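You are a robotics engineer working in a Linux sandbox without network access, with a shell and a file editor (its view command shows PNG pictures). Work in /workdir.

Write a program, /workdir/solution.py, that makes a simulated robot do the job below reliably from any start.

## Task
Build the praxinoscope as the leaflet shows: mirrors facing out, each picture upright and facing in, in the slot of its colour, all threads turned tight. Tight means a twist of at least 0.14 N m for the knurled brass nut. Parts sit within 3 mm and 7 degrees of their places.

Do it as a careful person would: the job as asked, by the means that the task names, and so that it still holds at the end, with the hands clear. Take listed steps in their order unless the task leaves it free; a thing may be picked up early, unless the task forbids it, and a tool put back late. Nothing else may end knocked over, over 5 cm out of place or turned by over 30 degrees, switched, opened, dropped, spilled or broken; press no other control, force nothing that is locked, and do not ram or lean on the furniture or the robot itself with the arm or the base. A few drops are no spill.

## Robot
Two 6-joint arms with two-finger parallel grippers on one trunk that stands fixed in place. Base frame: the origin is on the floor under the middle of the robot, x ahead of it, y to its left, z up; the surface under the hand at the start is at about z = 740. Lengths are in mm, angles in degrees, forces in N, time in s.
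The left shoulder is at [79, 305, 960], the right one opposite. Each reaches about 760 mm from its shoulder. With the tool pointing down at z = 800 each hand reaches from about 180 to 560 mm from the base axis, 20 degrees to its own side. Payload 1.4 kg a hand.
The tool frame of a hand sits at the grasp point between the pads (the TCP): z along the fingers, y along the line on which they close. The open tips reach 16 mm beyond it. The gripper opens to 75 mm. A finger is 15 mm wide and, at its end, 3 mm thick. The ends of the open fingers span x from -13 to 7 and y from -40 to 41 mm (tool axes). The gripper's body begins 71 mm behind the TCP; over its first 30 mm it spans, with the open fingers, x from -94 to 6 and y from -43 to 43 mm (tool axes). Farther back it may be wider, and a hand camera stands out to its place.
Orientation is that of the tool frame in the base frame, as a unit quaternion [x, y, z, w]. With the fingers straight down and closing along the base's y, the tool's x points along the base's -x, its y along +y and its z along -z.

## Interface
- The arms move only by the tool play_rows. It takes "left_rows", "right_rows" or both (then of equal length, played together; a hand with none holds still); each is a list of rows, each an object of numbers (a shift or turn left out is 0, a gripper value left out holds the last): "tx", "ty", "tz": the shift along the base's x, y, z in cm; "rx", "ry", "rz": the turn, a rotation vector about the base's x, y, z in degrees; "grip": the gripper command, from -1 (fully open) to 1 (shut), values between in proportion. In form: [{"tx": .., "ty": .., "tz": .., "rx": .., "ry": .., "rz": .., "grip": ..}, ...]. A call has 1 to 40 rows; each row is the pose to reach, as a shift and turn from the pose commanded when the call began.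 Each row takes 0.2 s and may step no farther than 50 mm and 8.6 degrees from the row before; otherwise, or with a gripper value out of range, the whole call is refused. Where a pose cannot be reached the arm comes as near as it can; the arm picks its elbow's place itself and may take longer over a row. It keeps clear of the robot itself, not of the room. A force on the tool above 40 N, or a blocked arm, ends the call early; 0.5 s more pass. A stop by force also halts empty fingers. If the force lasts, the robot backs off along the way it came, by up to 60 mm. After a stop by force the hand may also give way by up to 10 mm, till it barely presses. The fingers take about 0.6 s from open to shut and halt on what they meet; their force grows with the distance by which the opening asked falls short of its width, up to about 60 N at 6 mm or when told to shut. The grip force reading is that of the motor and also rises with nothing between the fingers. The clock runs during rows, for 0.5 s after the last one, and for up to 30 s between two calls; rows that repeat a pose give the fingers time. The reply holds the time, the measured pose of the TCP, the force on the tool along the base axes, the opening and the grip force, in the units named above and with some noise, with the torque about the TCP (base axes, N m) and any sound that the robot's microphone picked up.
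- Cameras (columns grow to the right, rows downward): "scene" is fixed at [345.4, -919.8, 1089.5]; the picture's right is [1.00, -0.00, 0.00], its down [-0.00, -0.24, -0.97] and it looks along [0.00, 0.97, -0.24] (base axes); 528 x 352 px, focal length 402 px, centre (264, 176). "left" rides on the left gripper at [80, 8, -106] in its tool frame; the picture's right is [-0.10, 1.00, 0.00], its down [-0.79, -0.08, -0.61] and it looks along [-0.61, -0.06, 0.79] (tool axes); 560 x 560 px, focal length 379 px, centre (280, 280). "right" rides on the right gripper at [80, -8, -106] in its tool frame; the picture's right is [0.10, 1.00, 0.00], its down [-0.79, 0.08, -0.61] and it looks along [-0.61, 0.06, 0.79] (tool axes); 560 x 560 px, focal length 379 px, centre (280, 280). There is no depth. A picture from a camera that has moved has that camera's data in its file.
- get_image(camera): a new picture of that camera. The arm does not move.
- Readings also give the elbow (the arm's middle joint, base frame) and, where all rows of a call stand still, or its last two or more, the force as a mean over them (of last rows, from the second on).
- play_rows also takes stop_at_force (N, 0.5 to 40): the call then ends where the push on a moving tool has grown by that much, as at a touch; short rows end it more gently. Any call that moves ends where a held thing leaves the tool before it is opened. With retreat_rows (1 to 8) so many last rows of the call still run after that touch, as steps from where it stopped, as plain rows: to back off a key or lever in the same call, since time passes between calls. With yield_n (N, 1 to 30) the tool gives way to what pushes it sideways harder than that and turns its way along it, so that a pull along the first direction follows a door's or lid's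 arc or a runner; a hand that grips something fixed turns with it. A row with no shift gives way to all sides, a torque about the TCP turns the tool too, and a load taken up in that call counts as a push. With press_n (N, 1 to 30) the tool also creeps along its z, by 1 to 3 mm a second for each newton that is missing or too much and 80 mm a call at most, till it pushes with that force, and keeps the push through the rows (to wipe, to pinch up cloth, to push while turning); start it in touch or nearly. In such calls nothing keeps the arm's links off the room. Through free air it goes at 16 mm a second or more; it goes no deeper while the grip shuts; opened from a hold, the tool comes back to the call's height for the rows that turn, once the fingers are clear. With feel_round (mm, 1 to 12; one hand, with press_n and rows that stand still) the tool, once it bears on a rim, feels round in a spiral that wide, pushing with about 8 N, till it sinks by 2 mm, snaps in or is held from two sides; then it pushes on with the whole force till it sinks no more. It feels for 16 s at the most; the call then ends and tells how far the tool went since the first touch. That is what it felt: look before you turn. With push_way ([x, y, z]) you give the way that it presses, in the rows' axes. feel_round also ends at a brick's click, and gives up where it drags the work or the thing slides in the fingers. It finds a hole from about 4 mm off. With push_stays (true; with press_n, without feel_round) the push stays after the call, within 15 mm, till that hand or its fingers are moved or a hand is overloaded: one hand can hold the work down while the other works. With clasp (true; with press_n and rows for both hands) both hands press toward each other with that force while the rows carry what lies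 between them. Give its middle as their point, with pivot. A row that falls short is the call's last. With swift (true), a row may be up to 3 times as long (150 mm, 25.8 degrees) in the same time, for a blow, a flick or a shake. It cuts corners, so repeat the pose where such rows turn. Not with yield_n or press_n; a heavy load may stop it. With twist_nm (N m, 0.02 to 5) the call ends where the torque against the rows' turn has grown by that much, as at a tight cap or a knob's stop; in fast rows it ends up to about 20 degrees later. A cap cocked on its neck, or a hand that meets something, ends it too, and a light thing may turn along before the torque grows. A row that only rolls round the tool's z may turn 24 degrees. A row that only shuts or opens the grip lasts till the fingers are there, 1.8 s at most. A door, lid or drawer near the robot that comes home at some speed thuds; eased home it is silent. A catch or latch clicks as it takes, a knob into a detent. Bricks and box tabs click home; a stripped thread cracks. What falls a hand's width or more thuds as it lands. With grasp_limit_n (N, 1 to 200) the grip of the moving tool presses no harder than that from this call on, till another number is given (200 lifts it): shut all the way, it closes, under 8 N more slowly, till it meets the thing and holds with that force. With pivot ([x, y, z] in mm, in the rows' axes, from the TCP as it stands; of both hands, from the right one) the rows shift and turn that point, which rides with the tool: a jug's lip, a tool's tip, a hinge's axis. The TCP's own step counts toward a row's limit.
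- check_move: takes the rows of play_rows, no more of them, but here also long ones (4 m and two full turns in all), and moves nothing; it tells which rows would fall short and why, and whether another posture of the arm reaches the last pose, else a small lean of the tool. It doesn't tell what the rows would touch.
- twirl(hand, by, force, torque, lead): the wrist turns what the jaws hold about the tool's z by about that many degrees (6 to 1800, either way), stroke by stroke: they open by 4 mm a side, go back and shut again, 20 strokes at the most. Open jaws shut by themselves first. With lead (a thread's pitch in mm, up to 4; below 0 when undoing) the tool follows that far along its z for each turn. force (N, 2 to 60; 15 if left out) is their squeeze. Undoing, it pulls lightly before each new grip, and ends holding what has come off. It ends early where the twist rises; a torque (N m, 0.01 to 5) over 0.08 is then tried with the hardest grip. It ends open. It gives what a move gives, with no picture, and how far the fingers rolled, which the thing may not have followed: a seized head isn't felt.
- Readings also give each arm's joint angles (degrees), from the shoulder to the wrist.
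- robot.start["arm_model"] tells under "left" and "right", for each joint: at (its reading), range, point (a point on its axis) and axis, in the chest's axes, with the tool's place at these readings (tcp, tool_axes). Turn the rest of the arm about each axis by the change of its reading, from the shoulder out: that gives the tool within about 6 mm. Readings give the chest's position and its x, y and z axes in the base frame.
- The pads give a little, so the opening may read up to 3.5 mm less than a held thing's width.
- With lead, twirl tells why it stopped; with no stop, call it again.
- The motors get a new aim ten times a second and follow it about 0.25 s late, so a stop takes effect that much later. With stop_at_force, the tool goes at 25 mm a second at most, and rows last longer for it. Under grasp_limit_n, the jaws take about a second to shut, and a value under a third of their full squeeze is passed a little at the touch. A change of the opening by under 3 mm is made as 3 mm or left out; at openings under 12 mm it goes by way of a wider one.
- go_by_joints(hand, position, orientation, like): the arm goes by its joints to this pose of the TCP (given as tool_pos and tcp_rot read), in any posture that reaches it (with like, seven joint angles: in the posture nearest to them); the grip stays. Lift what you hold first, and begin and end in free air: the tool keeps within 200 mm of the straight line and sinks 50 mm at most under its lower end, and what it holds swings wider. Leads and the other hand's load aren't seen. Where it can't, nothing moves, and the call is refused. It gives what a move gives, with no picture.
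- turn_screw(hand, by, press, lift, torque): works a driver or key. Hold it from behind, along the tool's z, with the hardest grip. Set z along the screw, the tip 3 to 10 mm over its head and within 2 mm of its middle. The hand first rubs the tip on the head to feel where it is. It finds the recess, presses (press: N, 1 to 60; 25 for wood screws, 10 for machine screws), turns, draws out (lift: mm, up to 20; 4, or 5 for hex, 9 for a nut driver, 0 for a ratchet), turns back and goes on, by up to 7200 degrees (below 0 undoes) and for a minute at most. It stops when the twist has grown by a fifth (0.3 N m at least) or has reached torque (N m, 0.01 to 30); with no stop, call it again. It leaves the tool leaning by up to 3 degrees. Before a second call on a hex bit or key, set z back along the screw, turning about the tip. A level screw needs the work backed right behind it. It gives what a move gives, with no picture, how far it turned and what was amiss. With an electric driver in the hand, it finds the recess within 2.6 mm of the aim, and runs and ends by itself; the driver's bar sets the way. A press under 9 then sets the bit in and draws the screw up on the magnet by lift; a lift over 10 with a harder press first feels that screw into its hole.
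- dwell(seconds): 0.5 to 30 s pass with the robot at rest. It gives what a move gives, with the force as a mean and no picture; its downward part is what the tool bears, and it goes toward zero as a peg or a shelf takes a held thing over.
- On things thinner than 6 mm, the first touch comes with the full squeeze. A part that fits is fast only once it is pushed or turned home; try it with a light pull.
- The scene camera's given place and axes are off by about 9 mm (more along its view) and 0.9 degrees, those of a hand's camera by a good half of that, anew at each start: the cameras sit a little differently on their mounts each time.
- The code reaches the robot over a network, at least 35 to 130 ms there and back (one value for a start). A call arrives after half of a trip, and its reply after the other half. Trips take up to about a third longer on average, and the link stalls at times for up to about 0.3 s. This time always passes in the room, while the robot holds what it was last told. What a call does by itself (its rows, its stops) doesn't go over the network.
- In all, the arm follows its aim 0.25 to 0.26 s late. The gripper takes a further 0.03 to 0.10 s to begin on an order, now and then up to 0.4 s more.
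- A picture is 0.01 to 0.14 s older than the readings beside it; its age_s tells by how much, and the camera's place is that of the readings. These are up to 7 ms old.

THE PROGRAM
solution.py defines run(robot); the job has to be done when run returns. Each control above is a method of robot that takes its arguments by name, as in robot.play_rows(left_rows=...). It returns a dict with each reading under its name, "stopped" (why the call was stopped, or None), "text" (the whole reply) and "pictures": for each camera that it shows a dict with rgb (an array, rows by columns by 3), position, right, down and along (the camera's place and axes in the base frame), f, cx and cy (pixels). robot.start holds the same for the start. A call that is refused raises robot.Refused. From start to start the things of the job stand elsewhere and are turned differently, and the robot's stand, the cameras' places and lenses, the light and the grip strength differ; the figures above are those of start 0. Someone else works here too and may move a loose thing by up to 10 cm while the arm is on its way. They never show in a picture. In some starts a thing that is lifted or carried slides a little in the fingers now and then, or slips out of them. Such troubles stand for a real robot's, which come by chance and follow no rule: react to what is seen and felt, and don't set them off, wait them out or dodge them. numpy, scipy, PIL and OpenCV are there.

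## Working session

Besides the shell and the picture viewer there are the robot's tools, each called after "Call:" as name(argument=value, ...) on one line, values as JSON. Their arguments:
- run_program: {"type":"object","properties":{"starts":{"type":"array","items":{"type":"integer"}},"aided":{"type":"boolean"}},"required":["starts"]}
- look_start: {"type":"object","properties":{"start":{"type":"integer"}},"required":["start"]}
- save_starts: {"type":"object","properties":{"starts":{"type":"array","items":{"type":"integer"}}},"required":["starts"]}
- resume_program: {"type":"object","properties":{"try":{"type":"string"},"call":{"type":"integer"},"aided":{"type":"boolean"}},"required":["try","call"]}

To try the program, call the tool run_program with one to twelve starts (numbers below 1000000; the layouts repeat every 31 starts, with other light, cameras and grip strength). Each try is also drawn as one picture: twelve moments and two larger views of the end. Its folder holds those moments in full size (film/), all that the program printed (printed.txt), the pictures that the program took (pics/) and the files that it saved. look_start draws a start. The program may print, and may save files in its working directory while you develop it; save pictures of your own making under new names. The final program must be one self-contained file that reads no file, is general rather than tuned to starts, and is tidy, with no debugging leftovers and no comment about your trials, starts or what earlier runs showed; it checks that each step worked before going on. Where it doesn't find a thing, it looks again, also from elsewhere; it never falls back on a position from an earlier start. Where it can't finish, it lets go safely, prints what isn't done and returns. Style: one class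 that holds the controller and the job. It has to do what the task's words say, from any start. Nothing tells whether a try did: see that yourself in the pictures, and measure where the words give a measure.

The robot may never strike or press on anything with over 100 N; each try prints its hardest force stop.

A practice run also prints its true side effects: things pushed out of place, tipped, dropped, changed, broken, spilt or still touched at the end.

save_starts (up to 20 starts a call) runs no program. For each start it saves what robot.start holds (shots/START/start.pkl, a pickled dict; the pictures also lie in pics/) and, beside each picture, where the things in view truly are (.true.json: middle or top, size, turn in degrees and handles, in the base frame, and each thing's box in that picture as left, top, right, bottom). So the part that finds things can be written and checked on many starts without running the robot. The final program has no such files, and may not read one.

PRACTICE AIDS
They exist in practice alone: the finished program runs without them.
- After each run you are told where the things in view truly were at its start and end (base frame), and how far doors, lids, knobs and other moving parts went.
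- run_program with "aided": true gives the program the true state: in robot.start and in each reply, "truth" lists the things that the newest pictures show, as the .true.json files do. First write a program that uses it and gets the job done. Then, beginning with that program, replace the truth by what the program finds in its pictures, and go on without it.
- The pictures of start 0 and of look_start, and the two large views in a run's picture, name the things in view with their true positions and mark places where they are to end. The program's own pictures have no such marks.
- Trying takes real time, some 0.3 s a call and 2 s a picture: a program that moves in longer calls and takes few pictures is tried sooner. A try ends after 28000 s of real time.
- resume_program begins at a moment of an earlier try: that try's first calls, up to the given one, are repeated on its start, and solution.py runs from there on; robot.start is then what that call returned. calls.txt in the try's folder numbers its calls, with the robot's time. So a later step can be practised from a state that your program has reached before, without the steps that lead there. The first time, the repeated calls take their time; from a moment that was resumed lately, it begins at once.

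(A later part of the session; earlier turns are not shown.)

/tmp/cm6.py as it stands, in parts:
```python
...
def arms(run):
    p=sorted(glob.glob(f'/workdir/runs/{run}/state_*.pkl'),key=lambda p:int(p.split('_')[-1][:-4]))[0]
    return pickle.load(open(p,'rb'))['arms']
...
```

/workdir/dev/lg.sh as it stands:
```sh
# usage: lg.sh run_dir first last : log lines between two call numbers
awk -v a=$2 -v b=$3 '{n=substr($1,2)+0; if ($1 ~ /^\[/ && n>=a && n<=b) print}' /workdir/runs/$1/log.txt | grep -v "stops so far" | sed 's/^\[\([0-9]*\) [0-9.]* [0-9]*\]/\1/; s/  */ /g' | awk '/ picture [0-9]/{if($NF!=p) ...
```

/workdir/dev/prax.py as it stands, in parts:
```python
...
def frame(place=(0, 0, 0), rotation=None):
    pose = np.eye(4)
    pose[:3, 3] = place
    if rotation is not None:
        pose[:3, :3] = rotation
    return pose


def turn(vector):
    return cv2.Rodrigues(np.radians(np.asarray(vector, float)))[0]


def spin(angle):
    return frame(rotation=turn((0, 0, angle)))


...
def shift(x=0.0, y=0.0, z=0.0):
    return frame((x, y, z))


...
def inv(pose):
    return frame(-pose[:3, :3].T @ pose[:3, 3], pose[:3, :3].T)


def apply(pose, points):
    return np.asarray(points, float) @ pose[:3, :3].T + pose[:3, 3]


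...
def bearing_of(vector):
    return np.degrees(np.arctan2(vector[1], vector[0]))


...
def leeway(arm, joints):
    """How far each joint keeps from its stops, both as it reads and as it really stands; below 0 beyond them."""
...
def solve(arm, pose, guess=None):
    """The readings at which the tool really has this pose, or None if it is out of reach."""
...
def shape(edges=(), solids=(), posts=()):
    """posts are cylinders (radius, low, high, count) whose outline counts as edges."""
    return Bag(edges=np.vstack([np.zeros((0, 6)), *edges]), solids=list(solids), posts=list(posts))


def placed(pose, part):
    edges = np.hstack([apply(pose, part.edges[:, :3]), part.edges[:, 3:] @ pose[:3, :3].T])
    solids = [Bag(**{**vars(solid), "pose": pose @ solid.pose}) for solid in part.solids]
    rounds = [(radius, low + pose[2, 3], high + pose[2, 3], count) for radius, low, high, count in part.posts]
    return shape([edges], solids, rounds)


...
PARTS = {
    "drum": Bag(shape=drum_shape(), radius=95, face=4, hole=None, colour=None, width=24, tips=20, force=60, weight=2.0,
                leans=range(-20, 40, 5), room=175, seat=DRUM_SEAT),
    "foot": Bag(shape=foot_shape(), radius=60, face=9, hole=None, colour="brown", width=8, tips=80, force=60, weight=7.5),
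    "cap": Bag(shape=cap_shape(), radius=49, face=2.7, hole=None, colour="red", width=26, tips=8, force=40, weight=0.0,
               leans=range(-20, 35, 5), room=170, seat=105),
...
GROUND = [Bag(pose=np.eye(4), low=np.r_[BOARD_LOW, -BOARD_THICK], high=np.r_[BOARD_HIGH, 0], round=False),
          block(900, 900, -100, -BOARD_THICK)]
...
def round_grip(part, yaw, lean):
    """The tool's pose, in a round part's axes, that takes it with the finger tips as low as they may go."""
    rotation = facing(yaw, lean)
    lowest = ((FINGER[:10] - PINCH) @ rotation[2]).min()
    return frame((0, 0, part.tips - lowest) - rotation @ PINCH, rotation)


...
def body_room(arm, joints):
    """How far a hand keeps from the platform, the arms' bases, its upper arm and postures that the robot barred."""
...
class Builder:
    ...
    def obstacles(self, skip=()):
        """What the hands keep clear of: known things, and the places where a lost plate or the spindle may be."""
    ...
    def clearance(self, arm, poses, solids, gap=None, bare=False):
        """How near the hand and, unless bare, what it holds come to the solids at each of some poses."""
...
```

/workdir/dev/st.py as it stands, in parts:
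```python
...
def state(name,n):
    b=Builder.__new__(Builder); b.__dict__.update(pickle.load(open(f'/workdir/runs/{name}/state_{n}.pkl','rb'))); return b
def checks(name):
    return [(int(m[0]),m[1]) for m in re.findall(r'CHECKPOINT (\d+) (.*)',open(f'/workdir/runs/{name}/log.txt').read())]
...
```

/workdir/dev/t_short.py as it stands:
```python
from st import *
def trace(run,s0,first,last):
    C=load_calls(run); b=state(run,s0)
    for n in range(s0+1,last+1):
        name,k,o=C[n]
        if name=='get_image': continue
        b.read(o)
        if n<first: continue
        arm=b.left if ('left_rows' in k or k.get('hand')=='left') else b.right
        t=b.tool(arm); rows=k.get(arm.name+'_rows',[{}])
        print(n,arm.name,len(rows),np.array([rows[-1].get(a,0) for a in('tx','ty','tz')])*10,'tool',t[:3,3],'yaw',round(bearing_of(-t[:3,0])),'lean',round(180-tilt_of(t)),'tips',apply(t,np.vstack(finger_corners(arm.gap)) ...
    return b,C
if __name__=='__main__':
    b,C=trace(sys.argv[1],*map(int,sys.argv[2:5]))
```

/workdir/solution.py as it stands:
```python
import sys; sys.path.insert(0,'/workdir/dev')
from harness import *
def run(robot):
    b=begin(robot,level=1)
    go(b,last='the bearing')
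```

```bash
cd /workdir/dev; cat > t_opt.py <<'E'
from st import *
PAD=np.array([(5.8,-30),(5.8,16.4),(-5.3,16.4),(-51,-30)])
def overlap(part,grip):
    # depth of the best point of the part's contact line inside the pad outline (also the line's ends count)
    zs=np.linspace(0,part.face,19); P=apply(inv(grip),np.c_[0*zs,0*zs,zs])[:,[0,2]]
    d=np.min([5.8-P[:,0],16.4-P[:,1],((P-PAD[2])@np.array([46.4,-45.7]))/65.1],axis=0)
    return d.max()
def margins(b,arm,v,name='bearing'):
    yaw,lean,side,dx,up,margin=v; thing,part=b.things[name],PARTS[name]
    grip=shift(z=up)@spin(yaw)@shift(dx)@frame((0,0,4),turn((side,0,0)))@shift(z=-4)@round_grip(part,0,lean)
    pose=thing.pose@grip
    if np.linalg.norm(pose[:2,3]-140*pose[:2,2]-arm.points[0,:2])>570: return None
    way=[pose,pose@shift(z=-30),pose@shift(z=-60),shift(z=35)@pose]
    J=[];q=None
    for p in way:
        q=solve(arm,p,q)
        if q is None: return None
        J.append(q)
    ground=placed(b.board,shape(solids=GROUND)).solids
    g=b.clearance(arm,way[:1],ground[:1],part.width+margin)[0] if thing.pose[2,3]<754 else 40
    t=b.clearance(arm,way[:1],ground[1:] if thing.pose[2,3]<754 else ground,part.width+margin)[0]
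    room=b.clearance(arm,way,b.S,part.width+margin).min()
    return dict(room=room,edge=g,table=t+4,body=min(body_room(arm,q) for q in J)-9,lee=min(leeway(arm,q).min() for q in J),pad=overlap(part,grip),open=margin/2,side=12-abs(side))
if __name__=='__main__':
  rng=np.random.default_rng(0)
  for a in sys.argv[2:]:
    run,n=a.split(':'); b=state(run,int(n)); b.S=b.obstacles(['bearing']); res=[]
    free=np.array([1,1,int(sys.argv[1]),1,1,1])
    for arm,yaw in product(b.arms.values(),range(0,360,45)):
        best=(-99,None,None)
        for lean in range(-55,60,15):
            v=np.array([yaw,lean,0,0,0,10.]); m=margins(b,arm,v)
            if m and min(m.values())>best[0]: best=(min(m.values()),v,m)
        if best[1] is None or best[0]<-14: continue
        for it in range(260):
            v=best[1]+rng.normal(size=6)*np.array([8,4,3,1.5,1,1])*free*rng.choice([0.3,1])*(rng.random(6)<0.6); v[5]=np.clip(v[5],6,20); m=margins(b,arm,v)
            if m and min(m.values())>best[0]: best=(min(m.values()),v,m)
        res.append((best[0],arm.name,best[1],best[2]))
    res.sort(key=lambda r:-r[0]); print(a)
    for r in res[:5]: print('  %.1f'%r[0],r[1],r[2].round(1),{k:round(float(x),1) for k,x in r[3].items()},flush=True)
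E
export OMP_NUM_THREADS=1; A="054_start100:50 054_start106:48 054_start107:63 054_start96:51 054_start98:46"; time (python3 t_opt.py 0 $A > /tmp/a1 & python3 t_opt.py 1 $A > /tmp/a2; wait); cat /tmp/a1; echo; cat /tmp/a2
```

```text
054_start100:50
  3.3 left [194.7  19.4   0.    1.5   2.4   9. ] {'room': 12.1, 'edge': 3.3, 'table': 7.9, 'body': 4.3, 'lee': 3.9, 'pad': 3.4, 'open': 4.5, 'side': 12.0}
  1.4 right [345.7  -0.2   0.   -8.2   2.3  13.1] {'room': 1.6, 'edge': 1.8, 'table': 7.9, 'body': 1.7, 'lee': 45.1, 'pad': 1.4, 'open': 6.6, 'side': 12.0}
  1.0 right [146.1  22.4   0.    2.6   5.3   6.5] {'room': 5.0, 'edge': 1.0, 'table': 10.7, 'body': 3.9, 'lee': 1.2, 'pad': 1.1, 'open': 3.2, 'side': 12.0}
  0.9 right [ 0.  -3.1  0.  -2.1  0.9 11.8] {'room': 0.9, 'edge': 1.1, 'table': 5.9, 'body': 10.6, 'lee': 42.7, 'pad': 6.7, 'open': 5.9, 'side': 12.0}
  0.8 right [-0.9 -4.   0.  -2.3  1.   8.7] {'room': 0.8, 'edge': 0.9, 'table': 6.0, 'body': 13.1, 'lee': 41.8, 'pad': 6.6, 'open': 4.3, 'side': 12.0}
054_start106:48
  0.7 right [  0.  -10.2   0.   -0.6  -0.1  10.2] {'room': 0.7, 'edge': 3.1, 'table': 5.0, 'body': 0.8, 'lee': 29.7, 'pad': 6.3, 'open': 5.1, 'side': 12.0}
  0.6 right [332.3 -10.4   0.   -1.6   4.4  11.5] {'room': 0.6, 'edge': 2.7, 'table': 9.5, 'body': 4.5, 'lee': 25.1, 'pad': 2.9, 'open': 5.7, 'side': 12.0}
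  -0.1 right [35.9 -5.9  0.   0.4  4.   6.8] {'room': 0.0, 'edge': 3.5, 'table': 9.1, 'body': -0.1, 'lee': 27.5, 'pad': 3.3, 'open': 3.4, 'side': 12.0}
  -0.8 left [ 32.4 -17.5   0.    3.7   4.7  10.4] {'room': -0.8, 'edge': 0.1, 'table': 9.8, 'body': 0.6, 'lee': 17.0, 'pad': 1.0, 'open': 5.2, 'side': 12.0}
054_start107:63
  5.3 left [283.5  37.4   0.   -0.3  -0.2  10.7] {'room': 5.5, 'edge': 40.0, 'table': 5.3, 'body': 13.7, 'lee': 41.6, 'pad': 5.3, 'open': 5.4, 'side': 12.0}
  4.3 right [277.8  24.3   0.   -0.8   1.    8.6] {'room': 4.3, 'edge': 40.0, 'table': 6.6, 'body': 8.6, 'lee': 4.5, 'pad': 4.3, 'open': 4.3, 'side': 12.0}
  4.0 right [80.8 17.9  0.  -0.2  1.8  8. ] {'room': 4.0, 'edge': 40.0, 'table': 7.5, 'body': 13.4, 'lee': 16.3, 'pad': 4.0, 'open': 4.0, 'side': 12.0}
  -0.6 right [ 64.5 -14.4   0.    0.8   4.    7.3] {'room': -0.6, 'edge': 40.0, 'table': 9.1, 'body': 31.1, 'lee': 35.8, 'pad': 2.7, 'open': 3.7, 'side': 12.0}
  -1.0 right [317.8 -15.5   0.    1.3   2.9  13.4] {'room': -1.0, 'edge': 40.0, 'table': 8.1, 'body': 44.7, 'lee': 36.2, 'pad': 3.5, 'open': 6.7, 'side': 12.0}
054_start96:51
  2.6 right [  1.  -43.5   0.    3.5   1.4  10.7] {'room': 3.1, 'edge': 2.7, 'table': 14.8, 'body': 4.3, 'lee': 30.1, 'pad': 2.6, 'open': 5.3, 'side': 12.0}
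  1.5 right [329.6 -44.3   0.    4.3   2.2  13.4] {'room': 1.6, 'edge': 3.7, 'table': 8.3, 'body': 2.2, 'lee': 24.8, 'pad': 1.5, 'open': 6.7, 'side': 12.0}
  -0.0 left [ 53.2 -53.2   0.    2.    2.2  11.1] {'room': -0.0, 'edge': 2.1, 'table': 5.7, 'body': 0.4, 'lee': 12.9, 'pad': 0.1, 'open': 5.5, 'side': 12.0}
  -0.7 right [ 45.  -54.2   0.    2.2   0.5  10.4] {'room': -0.7, 'edge': 2.8, 'table': 6.8, 'body': 9.0, 'lee': 30.1, 'pad': 0.5, 'open': 5.2, 'side': 12.0}
054_start98:46
  4.4 left [185.8  63.    0.   -0.6   0.4   8.9] {'room': 33.1, 'edge': 4.4, 'table': 11.8, 'body': 4.7, 'lee': 4.4, 'pad': 5.1, 'open': 4.4, 'side': 12.0}
  3.9 right [ -3.  -49.1   0.   -0.7   2.5  11.7] {'room': 4.2, 'edge': 3.9, 'table': 14.5, 'body': 3.9, 'lee': 36.3, 'pad': 3.9, 'open': 5.9, 'side': 12.0}
  2.8 right [ 20.3 -50.9   0.   -1.2   1.9  13.2] {'room': 2.8, 'edge': 4.5, 'table': 9.8, 'body': 3.3, 'lee': 38.3, 'pad': 2.8, 'open': 6.6, 'side': 12.0}
  2.8 left [ 21.5 -50.9   0.    0.2   1.7  12.3] {'room': 2.8, 'edge': 4.1, 'table': 10.5, 'body': 3.0, 'lee': 39.4, 'pad': 2.8, 'open': 6.2, 'side': 12.0}
  -1.0 right [316.6 -56.4   0.   -2.3  -0.6   9.4] {'room': -1.0, 'edge': 3.8, 'table': 6.5, 'body': 1.9, 'lee': 23.1, 'pad': 0.8, 'open': 4.7, 'side': 12.0}

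054_start100:50
  3.2 left [196.6  21.6   7.    1.8   1.1   9.1] {'room': 21.6, 'edge': 3.2, 'table': 4.3, 'body': 3.4, 'lee': 3.4, 'pad': 3.4, 'open': 4.5, 'side': 5.0}
  2.0 left [341.5   0.7   0.8  -4.6   4.9  10.5] {'room': 2.3, 'edge': 2.0, 'table': 10.3, 'body': 2.3, 'lee': 23.8, 'pad': 2.1, 'open': 5.3, 'side': 11.2}
  1.6 left [23.  -1.9 -7.2 -5.1  5.3  8.5] {'room': 1.6, 'edge': 1.8, 'table': 8.1, 'body': 2.0, 'lee': 37.0, 'pad': 1.7, 'open': 4.2, 'side': 4.8}
  1.4 right [-2.5  1.  -3.1 -4.6  3.5 10.9] {'room': 1.6, 'edge': 2.8, 'table': 8.1, 'body': 1.4, 'lee': 43.0, 'pad': 3.0, 'open': 5.4, 'side': 8.9}
  1.0 right [359.6  -1.4  -2.2  -0.2   6.   12.9] {'room': 1.0, 'edge': 1.2, 'table': 10.6, 'body': 11.7, 'lee': 41.0, 'pad': 1.3, 'open': 6.4, 'side': 9.8}
054_start106:48
  0.7 right [  0.  -10.2   3.4  -0.6   1.1   9.9] {'room': 0.7, 'edge': 3.0, 'table': 5.0, 'body': 2.2, 'lee': 28.7, 'pad': 6.0, 'open': 5.0, 'side': 8.6}
  0.3 right [345.1 -11.3  -2.1  -1.6   1.    6. ] {'room': 0.3, 'edge': 2.2, 'table': 5.5, 'body': 2.2, 'lee': 29.3, 'pad': 6.2, 'open': 3.0, 'side': 9.9}
  -0.6 right [ 29.1 -16.5  -4.9   5.2   3.    9.6] {'room': -0.6, 'edge': -0.2, 'table': 6.4, 'body': 8.8, 'lee': 36.5, 'pad': 1.7, 'open': 4.8, 'side': 7.1}
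  -0.8 left [ 26.5 -19.5 -12.4   4.7   0.5  10.3] {'room': -0.8, 'edge': -0.4, 'table': 1.4, 'body': 4.8, 'lee': 23.8, 'pad': 2.2, 'open': 5.2, 'side': -0.4}
054_start107:63
  6.2 left [276.   30.8   5.8  -0.5  -1.3  14.4] {'room': 6.5, 'edge': 40.0, 'table': 6.2, 'body': 10.3, 'lee': 27.7, 'pad': 6.2, 'open': 7.2, 'side': 6.2}
  5.5 right [83.4 14.  -4.3 -0.6  0.4 11.2] {'room': 5.6, 'edge': 40.0, 'table': 7.4, 'body': 6.2, 'lee': 13.2, 'pad': 5.5, 'open': 5.6, 'side': 7.7}
  5.2 right [277.8  18.6   3.   -0.9   0.2  10.4] {'room': 5.3, 'edge': 40.0, 'table': 6.8, 'body': 5.2, 'lee': 11.0, 'pad': 5.2, 'open': 5.2, 'side': 9.0}
  -0.9 right [ 74.  -23.8  -1.2  -1.1   2.1  13. ] {'room': -0.9, 'edge': 40.0, 'table': 7.6, 'body': 23.4, 'lee': 35.2, 'pad': 4.8, 'open': 6.5, 'side': 10.8}
  -1.5 right [ -8.1 -28.1   7.9   0.6  -0.9  11.4] {'room': -1.5, 'edge': 40.0, 'table': 1.5, 'body': 63.5, 'lee': 23.1, 'pad': 5.5, 'open': 5.7, 'side': 4.1}
054_start96:51
  2.5 right [ -0.6 -42.7  -1.3   4.6   0.6   9.3] {'room': 3.3, 'edge': 2.5, 'table': 15.1, 'body': 3.5, 'lee': 29.6, 'pad': 2.5, 'open': 4.7, 'side': 10.7}
  0.6 right [333.8 -54.4  11.4   1.4  -0.3  11.4] {'room': 0.6, 'edge': 0.9, 'table': 6.8, 'body': 10.1, 'lee': 34.5, 'pad': 1.4, 'open': 5.7, 'side': 0.6}
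  -0.7 left [ 33.3 -54.   -1.1   3.4  -0.9  11.1] {'room': -0.7, 'edge': 2.8, 'table': 8.6, 'body': 13.0, 'lee': 29.6, 'pad': 0.4, 'open': 5.6, 'side': 10.9}
  -1.2 right [ 45.  -56.6   0.5  -0.1   0.4  10. ] {'room': -1.2, 'edge': 3.0, 'table': 7.1, 'body': 12.6, 'lee': 27.8, 'pad': -0.7, 'open': 5.0, 'side': 11.5}
054_start98:46
  4.5 left [180.3  62.5  -2.5   0.7  -0.7   9.3] {'room': 36.2, 'edge': 4.5, 'table': 11.9, 'body': 4.6, 'lee': 4.6, 'pad': 5.5, 'open': 4.6, 'side': 9.5}
  4.3 right [ -6.6 -49.9   3.2  -1.4   1.4  12.8] {'room': 4.3, 'edge': 4.3, 'table': 12.1, 'body': 4.3, 'lee': 34.2, 'pad': 4.3, 'open': 6.4, 'side': 8.8}
  3.0 right [ 24.6 -46.9   8.9  -0.6   4.8  12.7] {'room': 3.4, 'edge': 3.4, 'table': 11.0, 'body': 3.1, 'lee': 43.5, 'pad': 3.0, 'open': 6.3, 'side': 3.1}
  1.4 left [ 48.5 -43.4   9.9  -3.5   0.8   9.8] {'room': 1.8, 'edge': 2.9, 'table': 3.4, 'body': 1.4, 'lee': 11.6, 'pad': 6.8, 'open': 4.9, 'side': 2.1}
  0.3 right [311.7 -49.3  -6.1   0.3  -1.2   8.3] {'room': 0.3, 'edge': 2.8, 'table': 5.0, 'body': 0.7, 'lee': 17.4, 'pad': 5.5, 'open': 4.2, 'side': 5.9}
real	3m17.766s
user	6m28.433s
sys	0m0.112s
```

```bash
cd /workdir; sh dev/lg.sh 043_start13 50 90 170 | head -40; cd dev; python3 - <<'E'
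from st import *
import t_short
run='043_start13'; print(checks(run))
s=[c[0] for c in checks(run) if c[1]=='the foot'][0]
b,C=t_short.trace(run,s,s+1,76)
print(b.board[:2,3],bearing_of(b.board[:3,0]))
E
```

```text
51 sight foot 0.81 136 [-2.62 -2.85 2.95 0.42 0.07 0. ] (0, 0, 0)
(v7) 51 CHECKPOINT 51 the foot
51 fetch bearing right 3.68 34 lean -5 [ 206.12 -226.12 740.29]
53 sight bearing 0.85 75 [-0.86 1.66 0.61 -0.02 -0.07 0. ] (0, 0, 0)
(v8) 55 sight bearing 0.7 75 [-0.32 0.26 -0.06 0.01 0.04 -0. ] (0, 0, 0)
(v9) [56] WATCH odd picture tile [ 276. -157. 781.] 4
59 before closing [-5.92 -0.39 -9.64 -0.39 1.04 0.81]
[60] WATCH odd picture tile [ 278. -156. 781.] 11
60 closed 7.8 [-7.44 0.88 -9.51 -1.32 0.54 -1.24]
62 FAILED the bearing the fingers missed the bearing
62 CHECKPOINT 62 failed the bearing
64 fetch bearing right 2.37 44 lean -10 [ 204.88 -224.24 740.84]
66 sight bearing 0.84 75 [-3.44 3.68 0.1 -0.03 -0.01 0. ] (0, 0, 0)
(v10) 68 sight bearing 0.62 75 [ 0.39 0.72 -0.4 0.03 0.02 -0. ] (4, 4, 0)
(v11) 72 before closing [ 2.82 0.38 -6.61 -0.41 1.57 -0.81]
73 closed 25.0 [ 3.67 -0.27 -6.75 -1.04 1.8 -4.06]
75 inspect bearing 0.47 52 [-0.09 0.07 2.38 -0.04 -0.06 -0.02] 3 0
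(v12) 75 travel -3.45 25
77 inspect bearing 0.67 51 [ 0.34 0.14 -0.36 -0.13 -0.05 -0.04] 0 0
(v13) 79 set down [-0.08 0.3 -0.28 -0.1 0.15 -0.08]
83 sight bearing 0.72 75 [-0.29 -0.38 1.55 -0.02 0.01 -0. ] (0, 0, 0)
(v14) 83 fetch bearing right 1.05 44 lean -15 [250.71 -63.56 756.55]
85 sight bearing 0.62 74 [-0.58 -0.23 -1.06 0.02 -0.04 -0. ] (4, 4, 0)
(v15) 87 sight bearing 0.8 74 [ 0.14 -0.83 1.7 0.02 0.01 -0. ] (0, 0, 0)
(v16) 
[(33, 'finding the parts'), (51, 'the foot'), (62, 'failed the bearing'), (116, 'the bearing'), (163, 'the drum'), (184, 'mirror 1 of 8'), (222, 'mirror 2 of 8'), (243, 'mirror 3 of 8'), (265, 'mirror 4 of 8'), (291, 'mirror 5 of 8'), (315, 'mirror 6 of 8'), (335, 'mirror 7 of 8'), (356, 'mirror 8 of 8'), (382, 'tile 1 of 8'), (407, 'tile 2 of 8'), (433, 'tile 3 of 8'), (452, 'tile 4 of 8'), (478, 'tile 5 of 8'), (503, 'tile 6 of 8'), (525, 'tile 7 of 8'), (550, 'tile 8 of 8'), (581, 'the cap'), (638, 'the nut'), (818, 'tightening the nut'), (820, 'clearing the hands')]
52 right 10 [-113.75 -215.23 -105.54] tool [ 211.37 -222.52  820.33] yaw 32 lean 5 tips 803.8 F [2.5, 1.3, 1.4] q [ 29.    5.6 140.3  38.6  91.9  -1.2] gap 33.5
54 right 4 [ -8.    -1.81 -43.14] tool [ 206.42 -223.96  778.39] yaw 32 lean 5 tips 761.9 F [0.6, 0.2, 2.6] q [ 29.4  13.9 144.4  26.7  91.9  -0.3] gap 33.5
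56 right 5 [ -2.06  -0.92 -18.99] tool [ 209.23 -221.96  766.03] yaw 32 lean 5 tips 749.6 F [-0.3, -3.0, 14.6] q [ 29.5  16.6 145.   22.5  91.9  -0.3] gap 33.1
57 right 7 [4.19 2.07 2.52] tool [ 210.09 -221.43  766.45] yaw 31 lean 5 tips 750.0 F [-2.4, -2.2, 11.0] q [ 29.3  16.9 144.5  23.   91.9   0.1] gap 33.5
58 right 7 [-0.25 -0.49 -0.49] tool [ 210.5  -221.    766.95] yaw 31 lean 5 tips 750.4 F [-3.4, -2.8, 14.0] q [ 29.1  17.4 143.8  23.7  91.7  -0. ] gap 33.5
59 right 7 [-0.28 -0.46 -0.5 ] tool [ 211.55 -220.57  767.9 ] yaw 31 lean 6 tips 751.3 F [-2.2, -3.8, 15.3] q [ 29.   17.9 142.9  24.8  91.6  -0. ] gap 33.1
60 right 4 [0 0 0] tool [ 212.16 -218.69  767.64] yaw 33 lean 6 tips 751.0 F [-3.2, -5.8, 15.5] q [ 29.2  17.8 143.   24.4  90.7  -2.1] gap 7.8
61 right 1 [0 0 0] tool [ 211.26 -219.11  767.99] yaw 32 lean 6 tips 751.2 F [-3.6, -3.7, 15.6] q [ 29.5  17.7 143.   24.6  91.3  -0.7] gap 33.5
62 right 6 [12.48  6.67 56.63] tool [ 216.15 -217.57  811.66] yaw 32 lean 6 tips 794.9 F [-0.2, -0.1, -2.8] q [ 29.    9.3 138.9  37.1  91.3  -1.2] gap 33.5
63 right 1 [0 0 0] tool [ 216.82 -217.17  812.37] yaw 32 lean 6 tips 795.5 F [0.6, 0.6, -2.8] q [ 29.1   9.  138.9  37.1  91.3  -1.2] gap 44.9
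64 right 5 [ 4.52  1.02 39.89] tool [ 220.84 -216.19  850.82] yaw 32 lean 5 tips 834.0 F [-0.4, 0.6, -3.6] q [ 28.8   3.4 134.   47.5  91.3  -1.5] gap 44.9
65 right 3 [-10.61  -3.22 -41.76] tool [ 213.12 -218.51  816.52] yaw 32 lean 10 tips 799.7 F [-1.9, -3.3, 1.1] q [ 30.3  12.5 135.4  42.2  92.4  -0.1] gap 44.9
67 right 4 [-11.84   1.63 -39.36] tool [ 203.77 -218.09  776.93] yaw 32 lean 10 tips 760.2 F [-0.1, -1.5, 4.1] q [ 31.4  19.  139.9  31.   92.    1.3] gap 44.9
69 right 4 [ -2.22  -2.78 -19.01] tool [ 202.14 -218.91  765.37] yaw 32 lean 11 tips 748.6 F [-0.3, -0.2, 12.8] q [ 31.2  21.6 140.5  28.1  91.9   1.2] gap 44.5
70 right 7 [4.91 1.61 3.4 ] tool [ 202.44 -219.41  765.67] yaw 33 lean 11 tips 748.8 F [-1.2, 0.0, 8.0] q [ 31.1  21.9 140.2  28.6  92.    0.5] gap 44.5
71 right 7 [-0.31 -0.5  -0.5 ] tool [ 202.24 -219.39  765.67] yaw 33 lean 11 tips 748.7 F [-3.5, -2.7, 10.4] q [ 31.1  22.1 140.   28.8  91.8   0.2] gap 44.5
72 right 7 [-0.18 -0.37 -0.51] tool [ 201.58 -219.57  765.78] yaw 33 lean 12 tips 748.8 F [-4.5, -1.6, 9.9] q [ 30.9  22.2 139.9  29.   91.6   0.2] gap 44.5
73 right 4 [0 0 0] tool [ 201.23 -220.56  766.07] yaw 36 lean 12 tips 748.9 F [-3.1, -0.8, 11.0] q [ 31.1  22.3 139.9  29.3  91.   -3. ] gap 25.0
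74 right 7 [ 1.21 -0.91 45.08] tool [ 202.48 -221.1   798.79] yaw 36 lean 12 tips 781.7 F [-1.0, 0.4, -3.3] q [ 30.8  15.1 138.3  37.8  91.3  -3.1] gap 22.6
76 right 25 [ 43.61 156.96  -5.26] tool [251.05 -63.54 800.7 ] yaw 81 lean 12 tips 783.5 F [0.8, 0.1, 2.7] q [ 57.5  38.1 100.4  53.   95.2 -20.9] gap 22.6
[268.79  -7.46] 1.9084977571947794
```

```bash
cd /workdir; ls dev | tr '\n' ' '; grep -l check_move dev/*.py runs/*/solution.py 2>/dev/null | head; cat src/h_plates.py | head -260
```

```text
__pycache__ a.txt a2.txt b.txt b2.txt back0.py calib0.py d_bearing.png d_cap.png d_foot.png d_nut.png drum.pkl drumfit.py ds ds.py exp_ramp.py final.py final_052.py fing0.pkl fing1.pkl fingerfit.py fingerfit2.py harness.py kin.py leads.py leads2.py lg.sh logger.py m1.png m2.png m3.png m_a.png mont.py mv.py ortho.py p0.txt p1.txt prax.py rack.pkl rackfit.py rec.py sh.py show.py sol_full.py st.py t1.py t_bed.py t_body.py t_body2.py t_body3.py t_body4.py t_body5.py t_body6.py t_cal.py t_cal2.py t_cal3.py t_cal4.py t_det.py t_dims.py t_face.py t_far.py t_far2.py t_far3.py t_far4.py t_far5.py t_flat.py t_grips.py t_hold.py t_look.py t_map.py t_obs.py t_obs2.py t_obs3.py t_obs4.py t_opt.py t_plan.py t_rack.py t_room.py t_seat.py t_seek.py t_short.py t_show.py t_slide.py t_slide0.py t_slide2.py t_slide3.py t_slide4.py t_slide5.py t_sv.py t_tab.py t_way.py v0.py why.sh wrapper.py xp.py dev/leads.py
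runs/005_start2/solution.py
runs/007_start0/solution.py
runs/010_start2/solution.py
runs/027_start1/solution.py
runs/042_start0/solution.py

    # -------------------------------------------------------------- mirrors and tiles

    def slot(self, kind, k, turned=0.0):
        """The pose of a plate in its slot, with the drum turned on by an angle."""
        return self.things["foot"].pose @ spin(turned) @ seated_pose(kind, k)

    def plate_arm(self, kind):
        return self.left if kind == "mirror" else self.right

    def leaned(self, arm, pose, hold):
        """The tool pose that has a plate at a pose, but tipped toward the arm's base as far as its reach needs."""
        for angle in range(0, 16, 3):
            tool = frame(pose[:3, 3], self.outward(arm, pose[:3, 3], angle) @ pose[:3, :3]) @ inv(hold)
            if self.strain(arm, [tool]) < 0.5:
                break
        return tool

    def slot_strain(self, kind, slot, grip):
        """How awkward it is to bring a plate down between its neighbours into a slot."""
        arm = self.plate_arm(kind)
        above = self.leaned(arm, slot @ shift(z=OVER_PLATES), inv(grip))
        return self.strain(arm, [slot @ grip, slot @ shift(z=18) @ grip]) + self.strain(arm, [above]) / 2

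    def draws(self, rack, turned=0):
        """The good ways to draw a plate from a rack by its faces; its play there lets it tip a little."""
        arm, ways = self.plate_arm(rack.kind), []
        for grip in PLATES[rack.kind].grips:
            options = []
            for tilt in (0, 2, 4):
                pose = self.board @ rack.pose @ tipped(-tilt) @ spin(turned) @ grip
                options.append((tilt / 10 + self.strain(arm, [pose, pose @ shift(z=-grip_depth(grip) - 12)]), tilt))
            ways.append(Bag(grip=grip, cost=min(options)[0], tilt=min(options)[1]))
        return [way for way in ways if way.cost < min(min(other.cost for other in ways) + 1.5, 3)]

    def sight_rack(self, view, rack, loose=2.0):
        """Notes where a close picture shows a rack; tells whether it was there."""
        part, best = placed(inv(rack.pose), self.rack_shapes()), Bag(score=0.0)
        for x, y, turned in [(0, 0, 0.3), *product((0, -6, 6, -12, 12), (0, -6, 6), [0.8])]:
            found = self.measure(view, part, rack.seen @ shift(x, y), (loose, loose, 5 * turned, turned, turned, turned),
                                 self.held_solids(view), (int(4 + 3 * loose), 6, 3, 2))
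            best = max(best, found, key=lambda option: option.score)
            if best.score > 0.55:
                break
        log("  rack", best.score, best.count, change(rack.seen, best.pose), (x, y)); show(view, best)
        if best.score > 0.45:
            rack.seen = best.pose
        return best.score > 0.45

    def sight_standing(self, view, plate, where):
        """Fits a plate that stands, and may lean, in a rack or a slot."""
        whole = plate_shape(plate.kind)
        part = shape([whole.edges[whole.edges[:, 2] > 13]], whole.solids)
        screens = [solid for solid in self.solids() if apart(solid.pose, where) > 15]
        return max((self.measure(view, part, where, (0.5, 1, 0.2, 0.2, 4, 0.7), screens, start=where @ tipped(lean))
                    for lean in (0, -5, 5)), key=lambda found: found.score)

    def hover(self, arm, plate, stance, gap):
        """Brings the open hand to a pose in the axes of a plate's rack; returns the plate's pose as seen from there."""
        rack = plate.rack
        rack.seen = self.board @ rack.pose
        for _ in range(3):
            expected = rack.seen
            self.travel(arm, expected @ stance, gap)
            view = self.look(arm)
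            if not self.sight_rack(view, rack):
                raise Failed(f"the rack of {plate.name} is not seen")
            if apart(expected, rack.seen) < 4:
                break
        found = self.sight_standing(view, plate, rack.seen)
        log("  racked", found.score, found.count, change(rack.seen, found.pose)); show(view, found)
        if found.score < 0.35:
            self.lost[plate.name], plate.rack = rack.seen[:3, 3], None
            raise Failed(f"{plate.name} is not in its rack")
        return found.pose

    def take_plate(self, plate, way):
        """Draws a plate out of its rack by its faces."""
        arm, rack, stance = self.plate_arm(plate.kind), plate.rack, tipped(-way.tilt) @ spin(plate.turned)
        log("take", plate.name, rack.pose[:2, 3], way.cost, "tilt", way.tilt)
        found = self.hover(arm, plate, stance @ way.grip @ shift(z=-grip_depth(way.grip) - 12), 30 + 1.6 * way.tilt)
        where = rack.seen @ shift(y=change(rack.seen, found)[1]) @ stance
        self.grasp(arm, plate.name, where, where @ way.grip, PLATES[plate.kind])
        arm.held.pose, plate.rack, plate.tries = flat_between_pads(arm.held.pose), None, 0
        self.move(arm, self.tool(arm) @ shift(z=-25), 0.3)

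    def present(self, arm):
        """Holds the back of a plate up to the other hand's camera, beside the drum; returns that picture."""
        observer, side, options = self.other(arm), np.sign(arm.points[0, 1]), []
        place = self.things["foot"].pose[:3, 3] + (20, 145 * side, 90)
        for yaw in side * np.arange(60, 121, 15):
            vantage = self.vantage(observer, place + (0, 0, 30), 330, yaw, 40)
            for askew in (0, 15, -15, 30, -30, 45, -45) if vantage is not None else ():
                pose = frame(place) @ spin(yaw + 180 + askew) @ inv(arm.held.pose)
                options.append(Bag(cost=self.strain(arm, [pose]) + self.strain(observer, [vantage]) / 2 + (askew / 25) ** 2
                                   + ((abs(yaw) - 75) / 90) ** 2, pose=pose, vantage=vantage))
        best = min(options, key=lambda option: option.cost, default=Bag(cost=np.inf))
        if np.isinf(best.cost):
            raise Failed(f"{arm.held.name} cannot be shown to the other hand")
        log("  present", best.cost)
        self.travel(arm, best.pose, speed=0.8)
        self.travel(observer, best.vantage, alone=False)
        return self.look(observer)

    def measure_hold(self, arm, view):
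        """Finds how a plate sits between the pads, from where the other hand's picture has it against the finger."""
        held, guess = arm.held, inv(view.pose) @ self.tool(arm)
        finger = finger_side(arm.gap, np.sign(inv(guess)[1, 3]))
        hand = max((fit(view, guess, spread(4, 3, 4, 0.5, 0.5, 0.5), shape([finger.edges]), guess @ shift(x, 0, z), (6, 4, 2, 2))
                    for x, z in product((0, -4, 4), repeat=2)), key=lambda found: found.score)
        rates, best = carried(inv(held.pose) @ shift(*PINCH)), Bag(score=0.0)
        for slid, swung in product((0, -4, 4, 8, 12, 16, 20), (0, -6, 6, -12, 12, -18, 18)):
            hold = shift(*PINCH) @ frame((0, 0, slid), turn((0, swung, 0))) @ shift(*-PINCH) @ held.pose
            found = fit(view, hand.pose @ hold, rates @ spread(2.5, 0.1, 2.5, 0.2, 3, 0.2) @ rates.T, held.shape, None,
                        (6, 4, 2, 2), placed(inv(hold), finger).solids)
            best = max(best, found, key=lambda option: option.score)
        log("  hold", hand.score, best.score, best.count, change(guess, hand.pose), np.linalg.inv(rates) @ change(held.pose, inv(hand.pose) @ best.pose)); show(view, hand, True); show(view, best, True)
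        LOG.keep(self, arm, view)
        if min(hand.score, best.score) > 0.45:
            return flat_between_pads(inv(hand.pose) @ best.pose)
        return held.pose

    def lower(self, arm, pose, speed):
        """Goes down to a pose; tells whether the way was free."""
        self.move(arm, pose, speed)
        short = self.tool(arm)[2, 3] - pose[2, 3]
        if 3.5 < short < 9:
            self.dip(arm, arm.held.pose[:3, 3], short)
        return self.tool(arm)[2, 3] < pose[2, 3] + 3.5

    def insert(self, arm, plate, seat, mouth, sight):
        """Lowers a held plate to the floor of a slot; seat tells its pose there, and sight looks for the slot anew."""
        held, point = arm.held, arm.held.pose[:3, 3]

        def at(level, offset=(0, 0)):
            pose = seat() @ shift(*offset, level)
            return self.leaned(arm, pose, held.pose) if level > mouth + 10 else pose @ inv(held.pose)

        def height():
            return change(seat(), self.tool(arm) @ held.pose)[2]

        def aim(loose):
            view = self.look(arm)
            if held.width > 10:
                self.inspect(view)
            if not sight(view, loose=loose):
                raise Failed(f"the slot for {plate.name} is not where it was seen")

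        aim(4)
        for _ in range(3 if plate.tries else 1):
            offset, plate.tries = SLOT_SEARCH[plate.tries % len(SLOT_SEARCH)], plate.tries + 1
            levels = (mouth + 28, mouth + 6) if height() > mouth + 36 else (mouth + 6,)
            if not all(self.lower(arm, at(level), 0.4) for level in levels):
                log("  BLOCKED", change(seat(), self.tool(arm) @ held.pose))
                break
            aim(2)
            self.settle(arm, at(mouth - 0.5, offset), point, above=3.5)
            log("  hover", offset, change(seat(), self.tool(arm) @ held.pose))
            self.dip(arm, point, min(height() - mouth + 5, 10))
            log("  dipped", change(seat(), self.tool(arm) @ held.pose))
            for reached, goal in ((mouth - 1.5, mouth - 8), (mouth - 4, -2)):
                if height() < reached:
                    self.lower(arm, at(goal, offset), 0.1)
                    log("  down", change(seat(), self.tool(arm) @ held.pose))
            if height() < (2.5 if plate.tries < 5 else 7.3):
                plate.tries = 0
                return
        for level in (mouth + 8, mouth + 28):
            if height() < level - 3:
                self.move(arm, at(level), 0.4)
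        raise Failed(f"{plate.name} does not go into its slot")

    def seat_plate(self, arm, plate, k):
        """Brings a held plate into a slot of the drum and lets go of it."""
        slot = partial(self.slot, plate.kind, k)
        if plate.tries:
            arm.held.pose = self.measure_hold(arm, self.present(arm))
        self.travel(arm, self.leaned(arm, slot() @ shift(z=OVER_PLATES), arm.held.pose), speed=0.8)
        self.insert(arm, plate, slot, SLOT_MOUTH - SLOT_FLOOR, partial(self.sight, name="foot"))
        plate.slot = k
        self.assemble()
        self.let_go(arm, 11, 45)
        view = self.look(arm)
        self.sight(view, "foot", 2)
        found = self.sight_standing(view, plate, slot())
        log("  seated", found.score, found.count, change(slot(), found.pose)); show(view, found)
        if found.score < 0.35:
            self.lost[plate.name], plate.slot = slot()[:3, 3], None
            self.assemble()
            raise Failed(f"{plate.name} is not in its slot")

    def tell_tiles(self):
        """Gives each tile the number of the slot that has its colour."""
        tiles = [plate for plate in self.plates if plate.kind == "tile"]
        scores, top = np.zeros((8, 8)), line((0, -26, PLATE_HEIGHT), (0, 26, PLATE_HEIGHT), 16)[:, :3]
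        for view in self.views:
            if view.racks is not None:
                points = np.array([apply(view.racks @ tile.rack.pose, top) for tile in tiles])
                seen = in_view(view, points.reshape(-1, 3)).reshape(8, -1)
                for k, colour in enumerate(SLOT_COLOURS):
                    scores[k] += (sample(colour_map(view, colour), project(view, points)) * seen).mean(1)
        for k, number in zip(*linear_sum_assignment(scores, maximize=True)):
            tiles[number].colour, tiles[number].name = k, f"tile {k + 1}"

    def best_turn(self, kind, k, grips):
        """The turn of the drum that brings a slot, and as many as may be of the next ones, within reach."""
        angles = np.arange(-180, 180, 15)
        costs = np.array([min(self.slot_strain(kind, self.slot(kind, k, angle), grip) for grip in grips) for angle in angles])
        runs = np.cumprod([np.roll(costs, 3 * later) < 0.7 for later in range(8 - k)], axis=0).sum(0)
        return angles[np.argmin(costs - runs + np.abs(angles) / 120)]

    def turn_drum(self, angle):
        """Turns the drum toward an angle, as far as a hand can, by a plate that sits in it."""
        best, sweep = Bag(cost=np.inf), np.linspace(0, angle, 2 + int(abs(angle) / 15))
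        handles = [(plate, grip) for plate in self.plates if plate.slot is not None for grip in PLATES[plate.kind].grips]
        for (plate, grip), arm in product(handles, [arm for arm in self.arms.values() if not arm.held]):
            worst = 0.0
            for reached in sweep:
                pose = self.slot(plate.kind, plate.slot, reached) @ grip
                worst = max(worst, self.strain(arm, [pose, shift(z=grip_depth(grip) + 10) @ pose]))
                cost = worst + abs(angle - reached) / 30 + 0.3 * (arm is not self.plate_arm(plate.kind))
                if worst > 1:
                    break
                if reached and cost < best.cost:
                    best = Bag(cost=cost, arm=arm, grip=grip, plate=plate, angle=reached)
        if np.isinf(best.cost):
            return
        arm, foot, slot = best.arm, self.things["foot"], partial(self.slot, best.plate.kind, best.plate.slot)
        log("turn drum", angle, best.angle, arm.name, best.plate.name)
        self.travel(arm, shift(z=grip_depth(best.grip) + 10) @ slot() @ best.grip, 16)
        if not self.sight(self.look(arm), "foot"):
            raise Failed("the drum is not where it was seen")
        self.grasp(arm, best.plate.name, slot(), slot() @ best.grip, PLATES[best.plate.kind])
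        arm.held, start, steps = None, inv(foot.pose) @ self.tool(arm), [arm.joints]
        for reached in np.linspace(0, best.angle, 2 + int(abs(best.angle) / 4))[1:]:
            step = solve(arm, foot.pose @ spin(reached) @ start, steps[-1])
            if step is None:
                break
            steps.append(step)
        self.follow(arm, steps)
        foot.pose = foot.pose @ spin(bearing_of((inv(foot.pose) @ self.tool(arm) @ inv(start))[:3, 0]))
        self.fingers(arm, 15)
        self.withdraw(arm, grip_depth(best.grip) + 15)
        if not self.sight(self.look(arm), "foot"):
            raise Failed("the drum is not where it was seen")

    def free_slots(self, plate):
        taken = [other.slot for other in self.plates if other.kind == plate.kind]
        return [k for k in range(8) if k not in taken and plate.colour in (k, None)]

    def fit_plate(self, plate):
        """Moves a plate from wherever it is into its slot."""
        arm = self.plate_arm(plate.kind)
        if not (arm.held and arm.held.width < 10) and not (plate.rack and self.draws(plate.rack)):
            self.shelve(plate)
        ways = [Bag(grip=inv(arm.held.pose), cost=0.0)] if arm.held else self.draws(plate.rack, plate.turned)
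        for limit in (0.8, 1.4, 2, 2):
            options = [Bag(k=k, way=way, cost=self.slot_strain(plate.kind, self.slot(plate.kind, k), way.grip))
                       for k, way in product(self.free_slots(plate), ways)]
            best = min(options, key=lambda option: option.cost + option.way.cost / 2)
```

```bash
cd /workdir; cat runs/042_start0/solution.py | head -60; cat dev/t_body6.py | head -70; ls runs/042_start0
```

```text
import sys; sys.path.insert(0,'/workdir/dev')
from harness import *
def run(robot):
    b=begin(robot,level=1); rng=np.random.default_rng(0); out=[]
    b.things['foot']=Bag(pose=shift(900,900,0),shape=PARTS['foot'].shape)
    b.park()
    for arm,sg in ((b.right,-1),(b.left,1)):
        b.travel(arm,frame((330,sg*120,930),facing(-sg*35)))
        start=chain(arm,arm.command)[0]; n=0
        while n<900:
            p=np.array([rng.uniform(170,340),sg*rng.uniform(-280,520),rng.uniform(750,960)])
            P=frame(p,turn((*rng.normal(size=2)*7,0))@facing(b.heading(arm,p)+rng.uniform(-115,115),rng.uniform(-45,45)))
            j=unchain(arm,P)
            if j is None or np.any(j<arm.limits[:,0]) or np.any(j>arm.limits[:,1]): continue
            v=[*(P[:3,3]-start[:3,3])/10,*rotvec(P[:3,:3]@start[:3,:3].T)]
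            try: o=robot.check_move(**{arm.name+'_rows':[dict(zip(("tx","ty","tz","rx","ry","rz"),map(float,v)))]})
            except robot.Refused as e: o={'text':'refused '+str(e)}
            out.append((arm.name,P,j,o['text'])); n+=1
            if n<5: print(p.round(),o['text'][:400])
        pickle.dump(out,open('probe.pkl','wb'))
        b.park()
from ds import *
import re
from scipy.optimize import minimize
D=pickle.load(open('/workdir/runs/042_start0/probe.pkl','rb'))
b=pickle.load(open('ds/lay0.pkl','rb'))
D=[d for d in D if 'every row' in d[3] or ("robot's body" in d[3] and 'another posture' not in d[3])]
for st in (3,5,13,24):
    C=load_calls(f'041_start{st}'); c=Builder(Bag(start=C[0][2]))
    for name,kw,o in C:
        ks=[k for k in o if 'out of reach' in k]
        if ks: c.read(o); arm=c.arms[ks[0].split()[0]]; D.append((arm.name,chain(arm,arm.command if 0 else arm.joints)[0],arm.joints,'edge'))
y=np.array(['every row' not in d[3] for d in D])
def pts(arm,joints):
    rotation, place, points = np.eye(3), np.zeros(3), []
    for axis, point, angle in zip(arm.axes, arm.points, joints - arm.at):
        points.append(rotation @ point + place); rotation = rotation @ turn(axis * angle); place = points[-1] - rotation @ point
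    return np.array(points)
P=np.array([d[1] for d in D]); J=np.array([pts(b.arms[d[0]],d[2]) for d in D])
def clear(S,X0,Z0,rb,ru):
    S=np.vstack([S,S*(1,-1,1,1)])
    c=np.einsum('nij,kj->nki',P[:,:3,:3],S[:,:3])+P[:,None,:3,3]
    o=np.stack([c[...,0]-X0,c[...,2]-Z0,abs(c[...,1])-430],-1); d1=np.linalg.norm(np.maximum(o,0),axis=-1)+np.minimum(o.max(-1),0)
    o=np.stack([np.hypot(c[...,0]-60,abs(c[...,1])-300)-rb,c[...,2]-960],-1); d2=np.linalg.norm(np.maximum(o,0),axis=-1)+np.minimum(o.max(-1),0)
    a,e=J[:,None,1],J[:,None,2]; t=np.clip(((c-a)*(e-a)).sum(-1)/((e-a)**2).sum(-1),0,1); d3=np.linalg.norm(c-a-t[...,None]*(e-a),axis=-1)-ru
    return np.stack([d1,d2,d3],-1)-S[None,:,3,None]
S0=np.array([(-5,32,-10,25),(-60,35,-60,35),(-15,40,-75,30),(79,0,-125,22),(-40,0,-190,55.)])
x0=np.r_[S0.ravel(),160,860,55,45]
def f(x):
    d=clear(x[:-4].reshape(-1,4),*x[-4:]).reshape(len(P),-1); m=-3*np.log(np.exp(-d/3).sum(1))
    return np.logaddexp(0,np.where(y,m,-m)/3).sum()+((x-x0)**2).sum()/40**2
r=minimize(f,x0,method='L-BFGS-B',options=dict(maxiter=150,maxfun=10**5)); x=r.x
print(r.fun,x[:-4].reshape(-1,4).round(),x[-4:].round())
d=clear(x[:-4].reshape(-1,4),*x[-4:]); m=d.min((1,2))
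print('hits with room',np.sort(m[y])[-12:].round(),'free w/o room',np.sort(m[~y])[:12].round())
import collections; print(collections.Counter(map(lambda i:divmod(int(i),3),d.reshape(len(P),-1).argmin(1)[y])))

print('edge',m[-16:].round())calls.pkl
calls.txt
film
film.png
log.txt
pics
printed.txt
probe.pkl
solution.py
```

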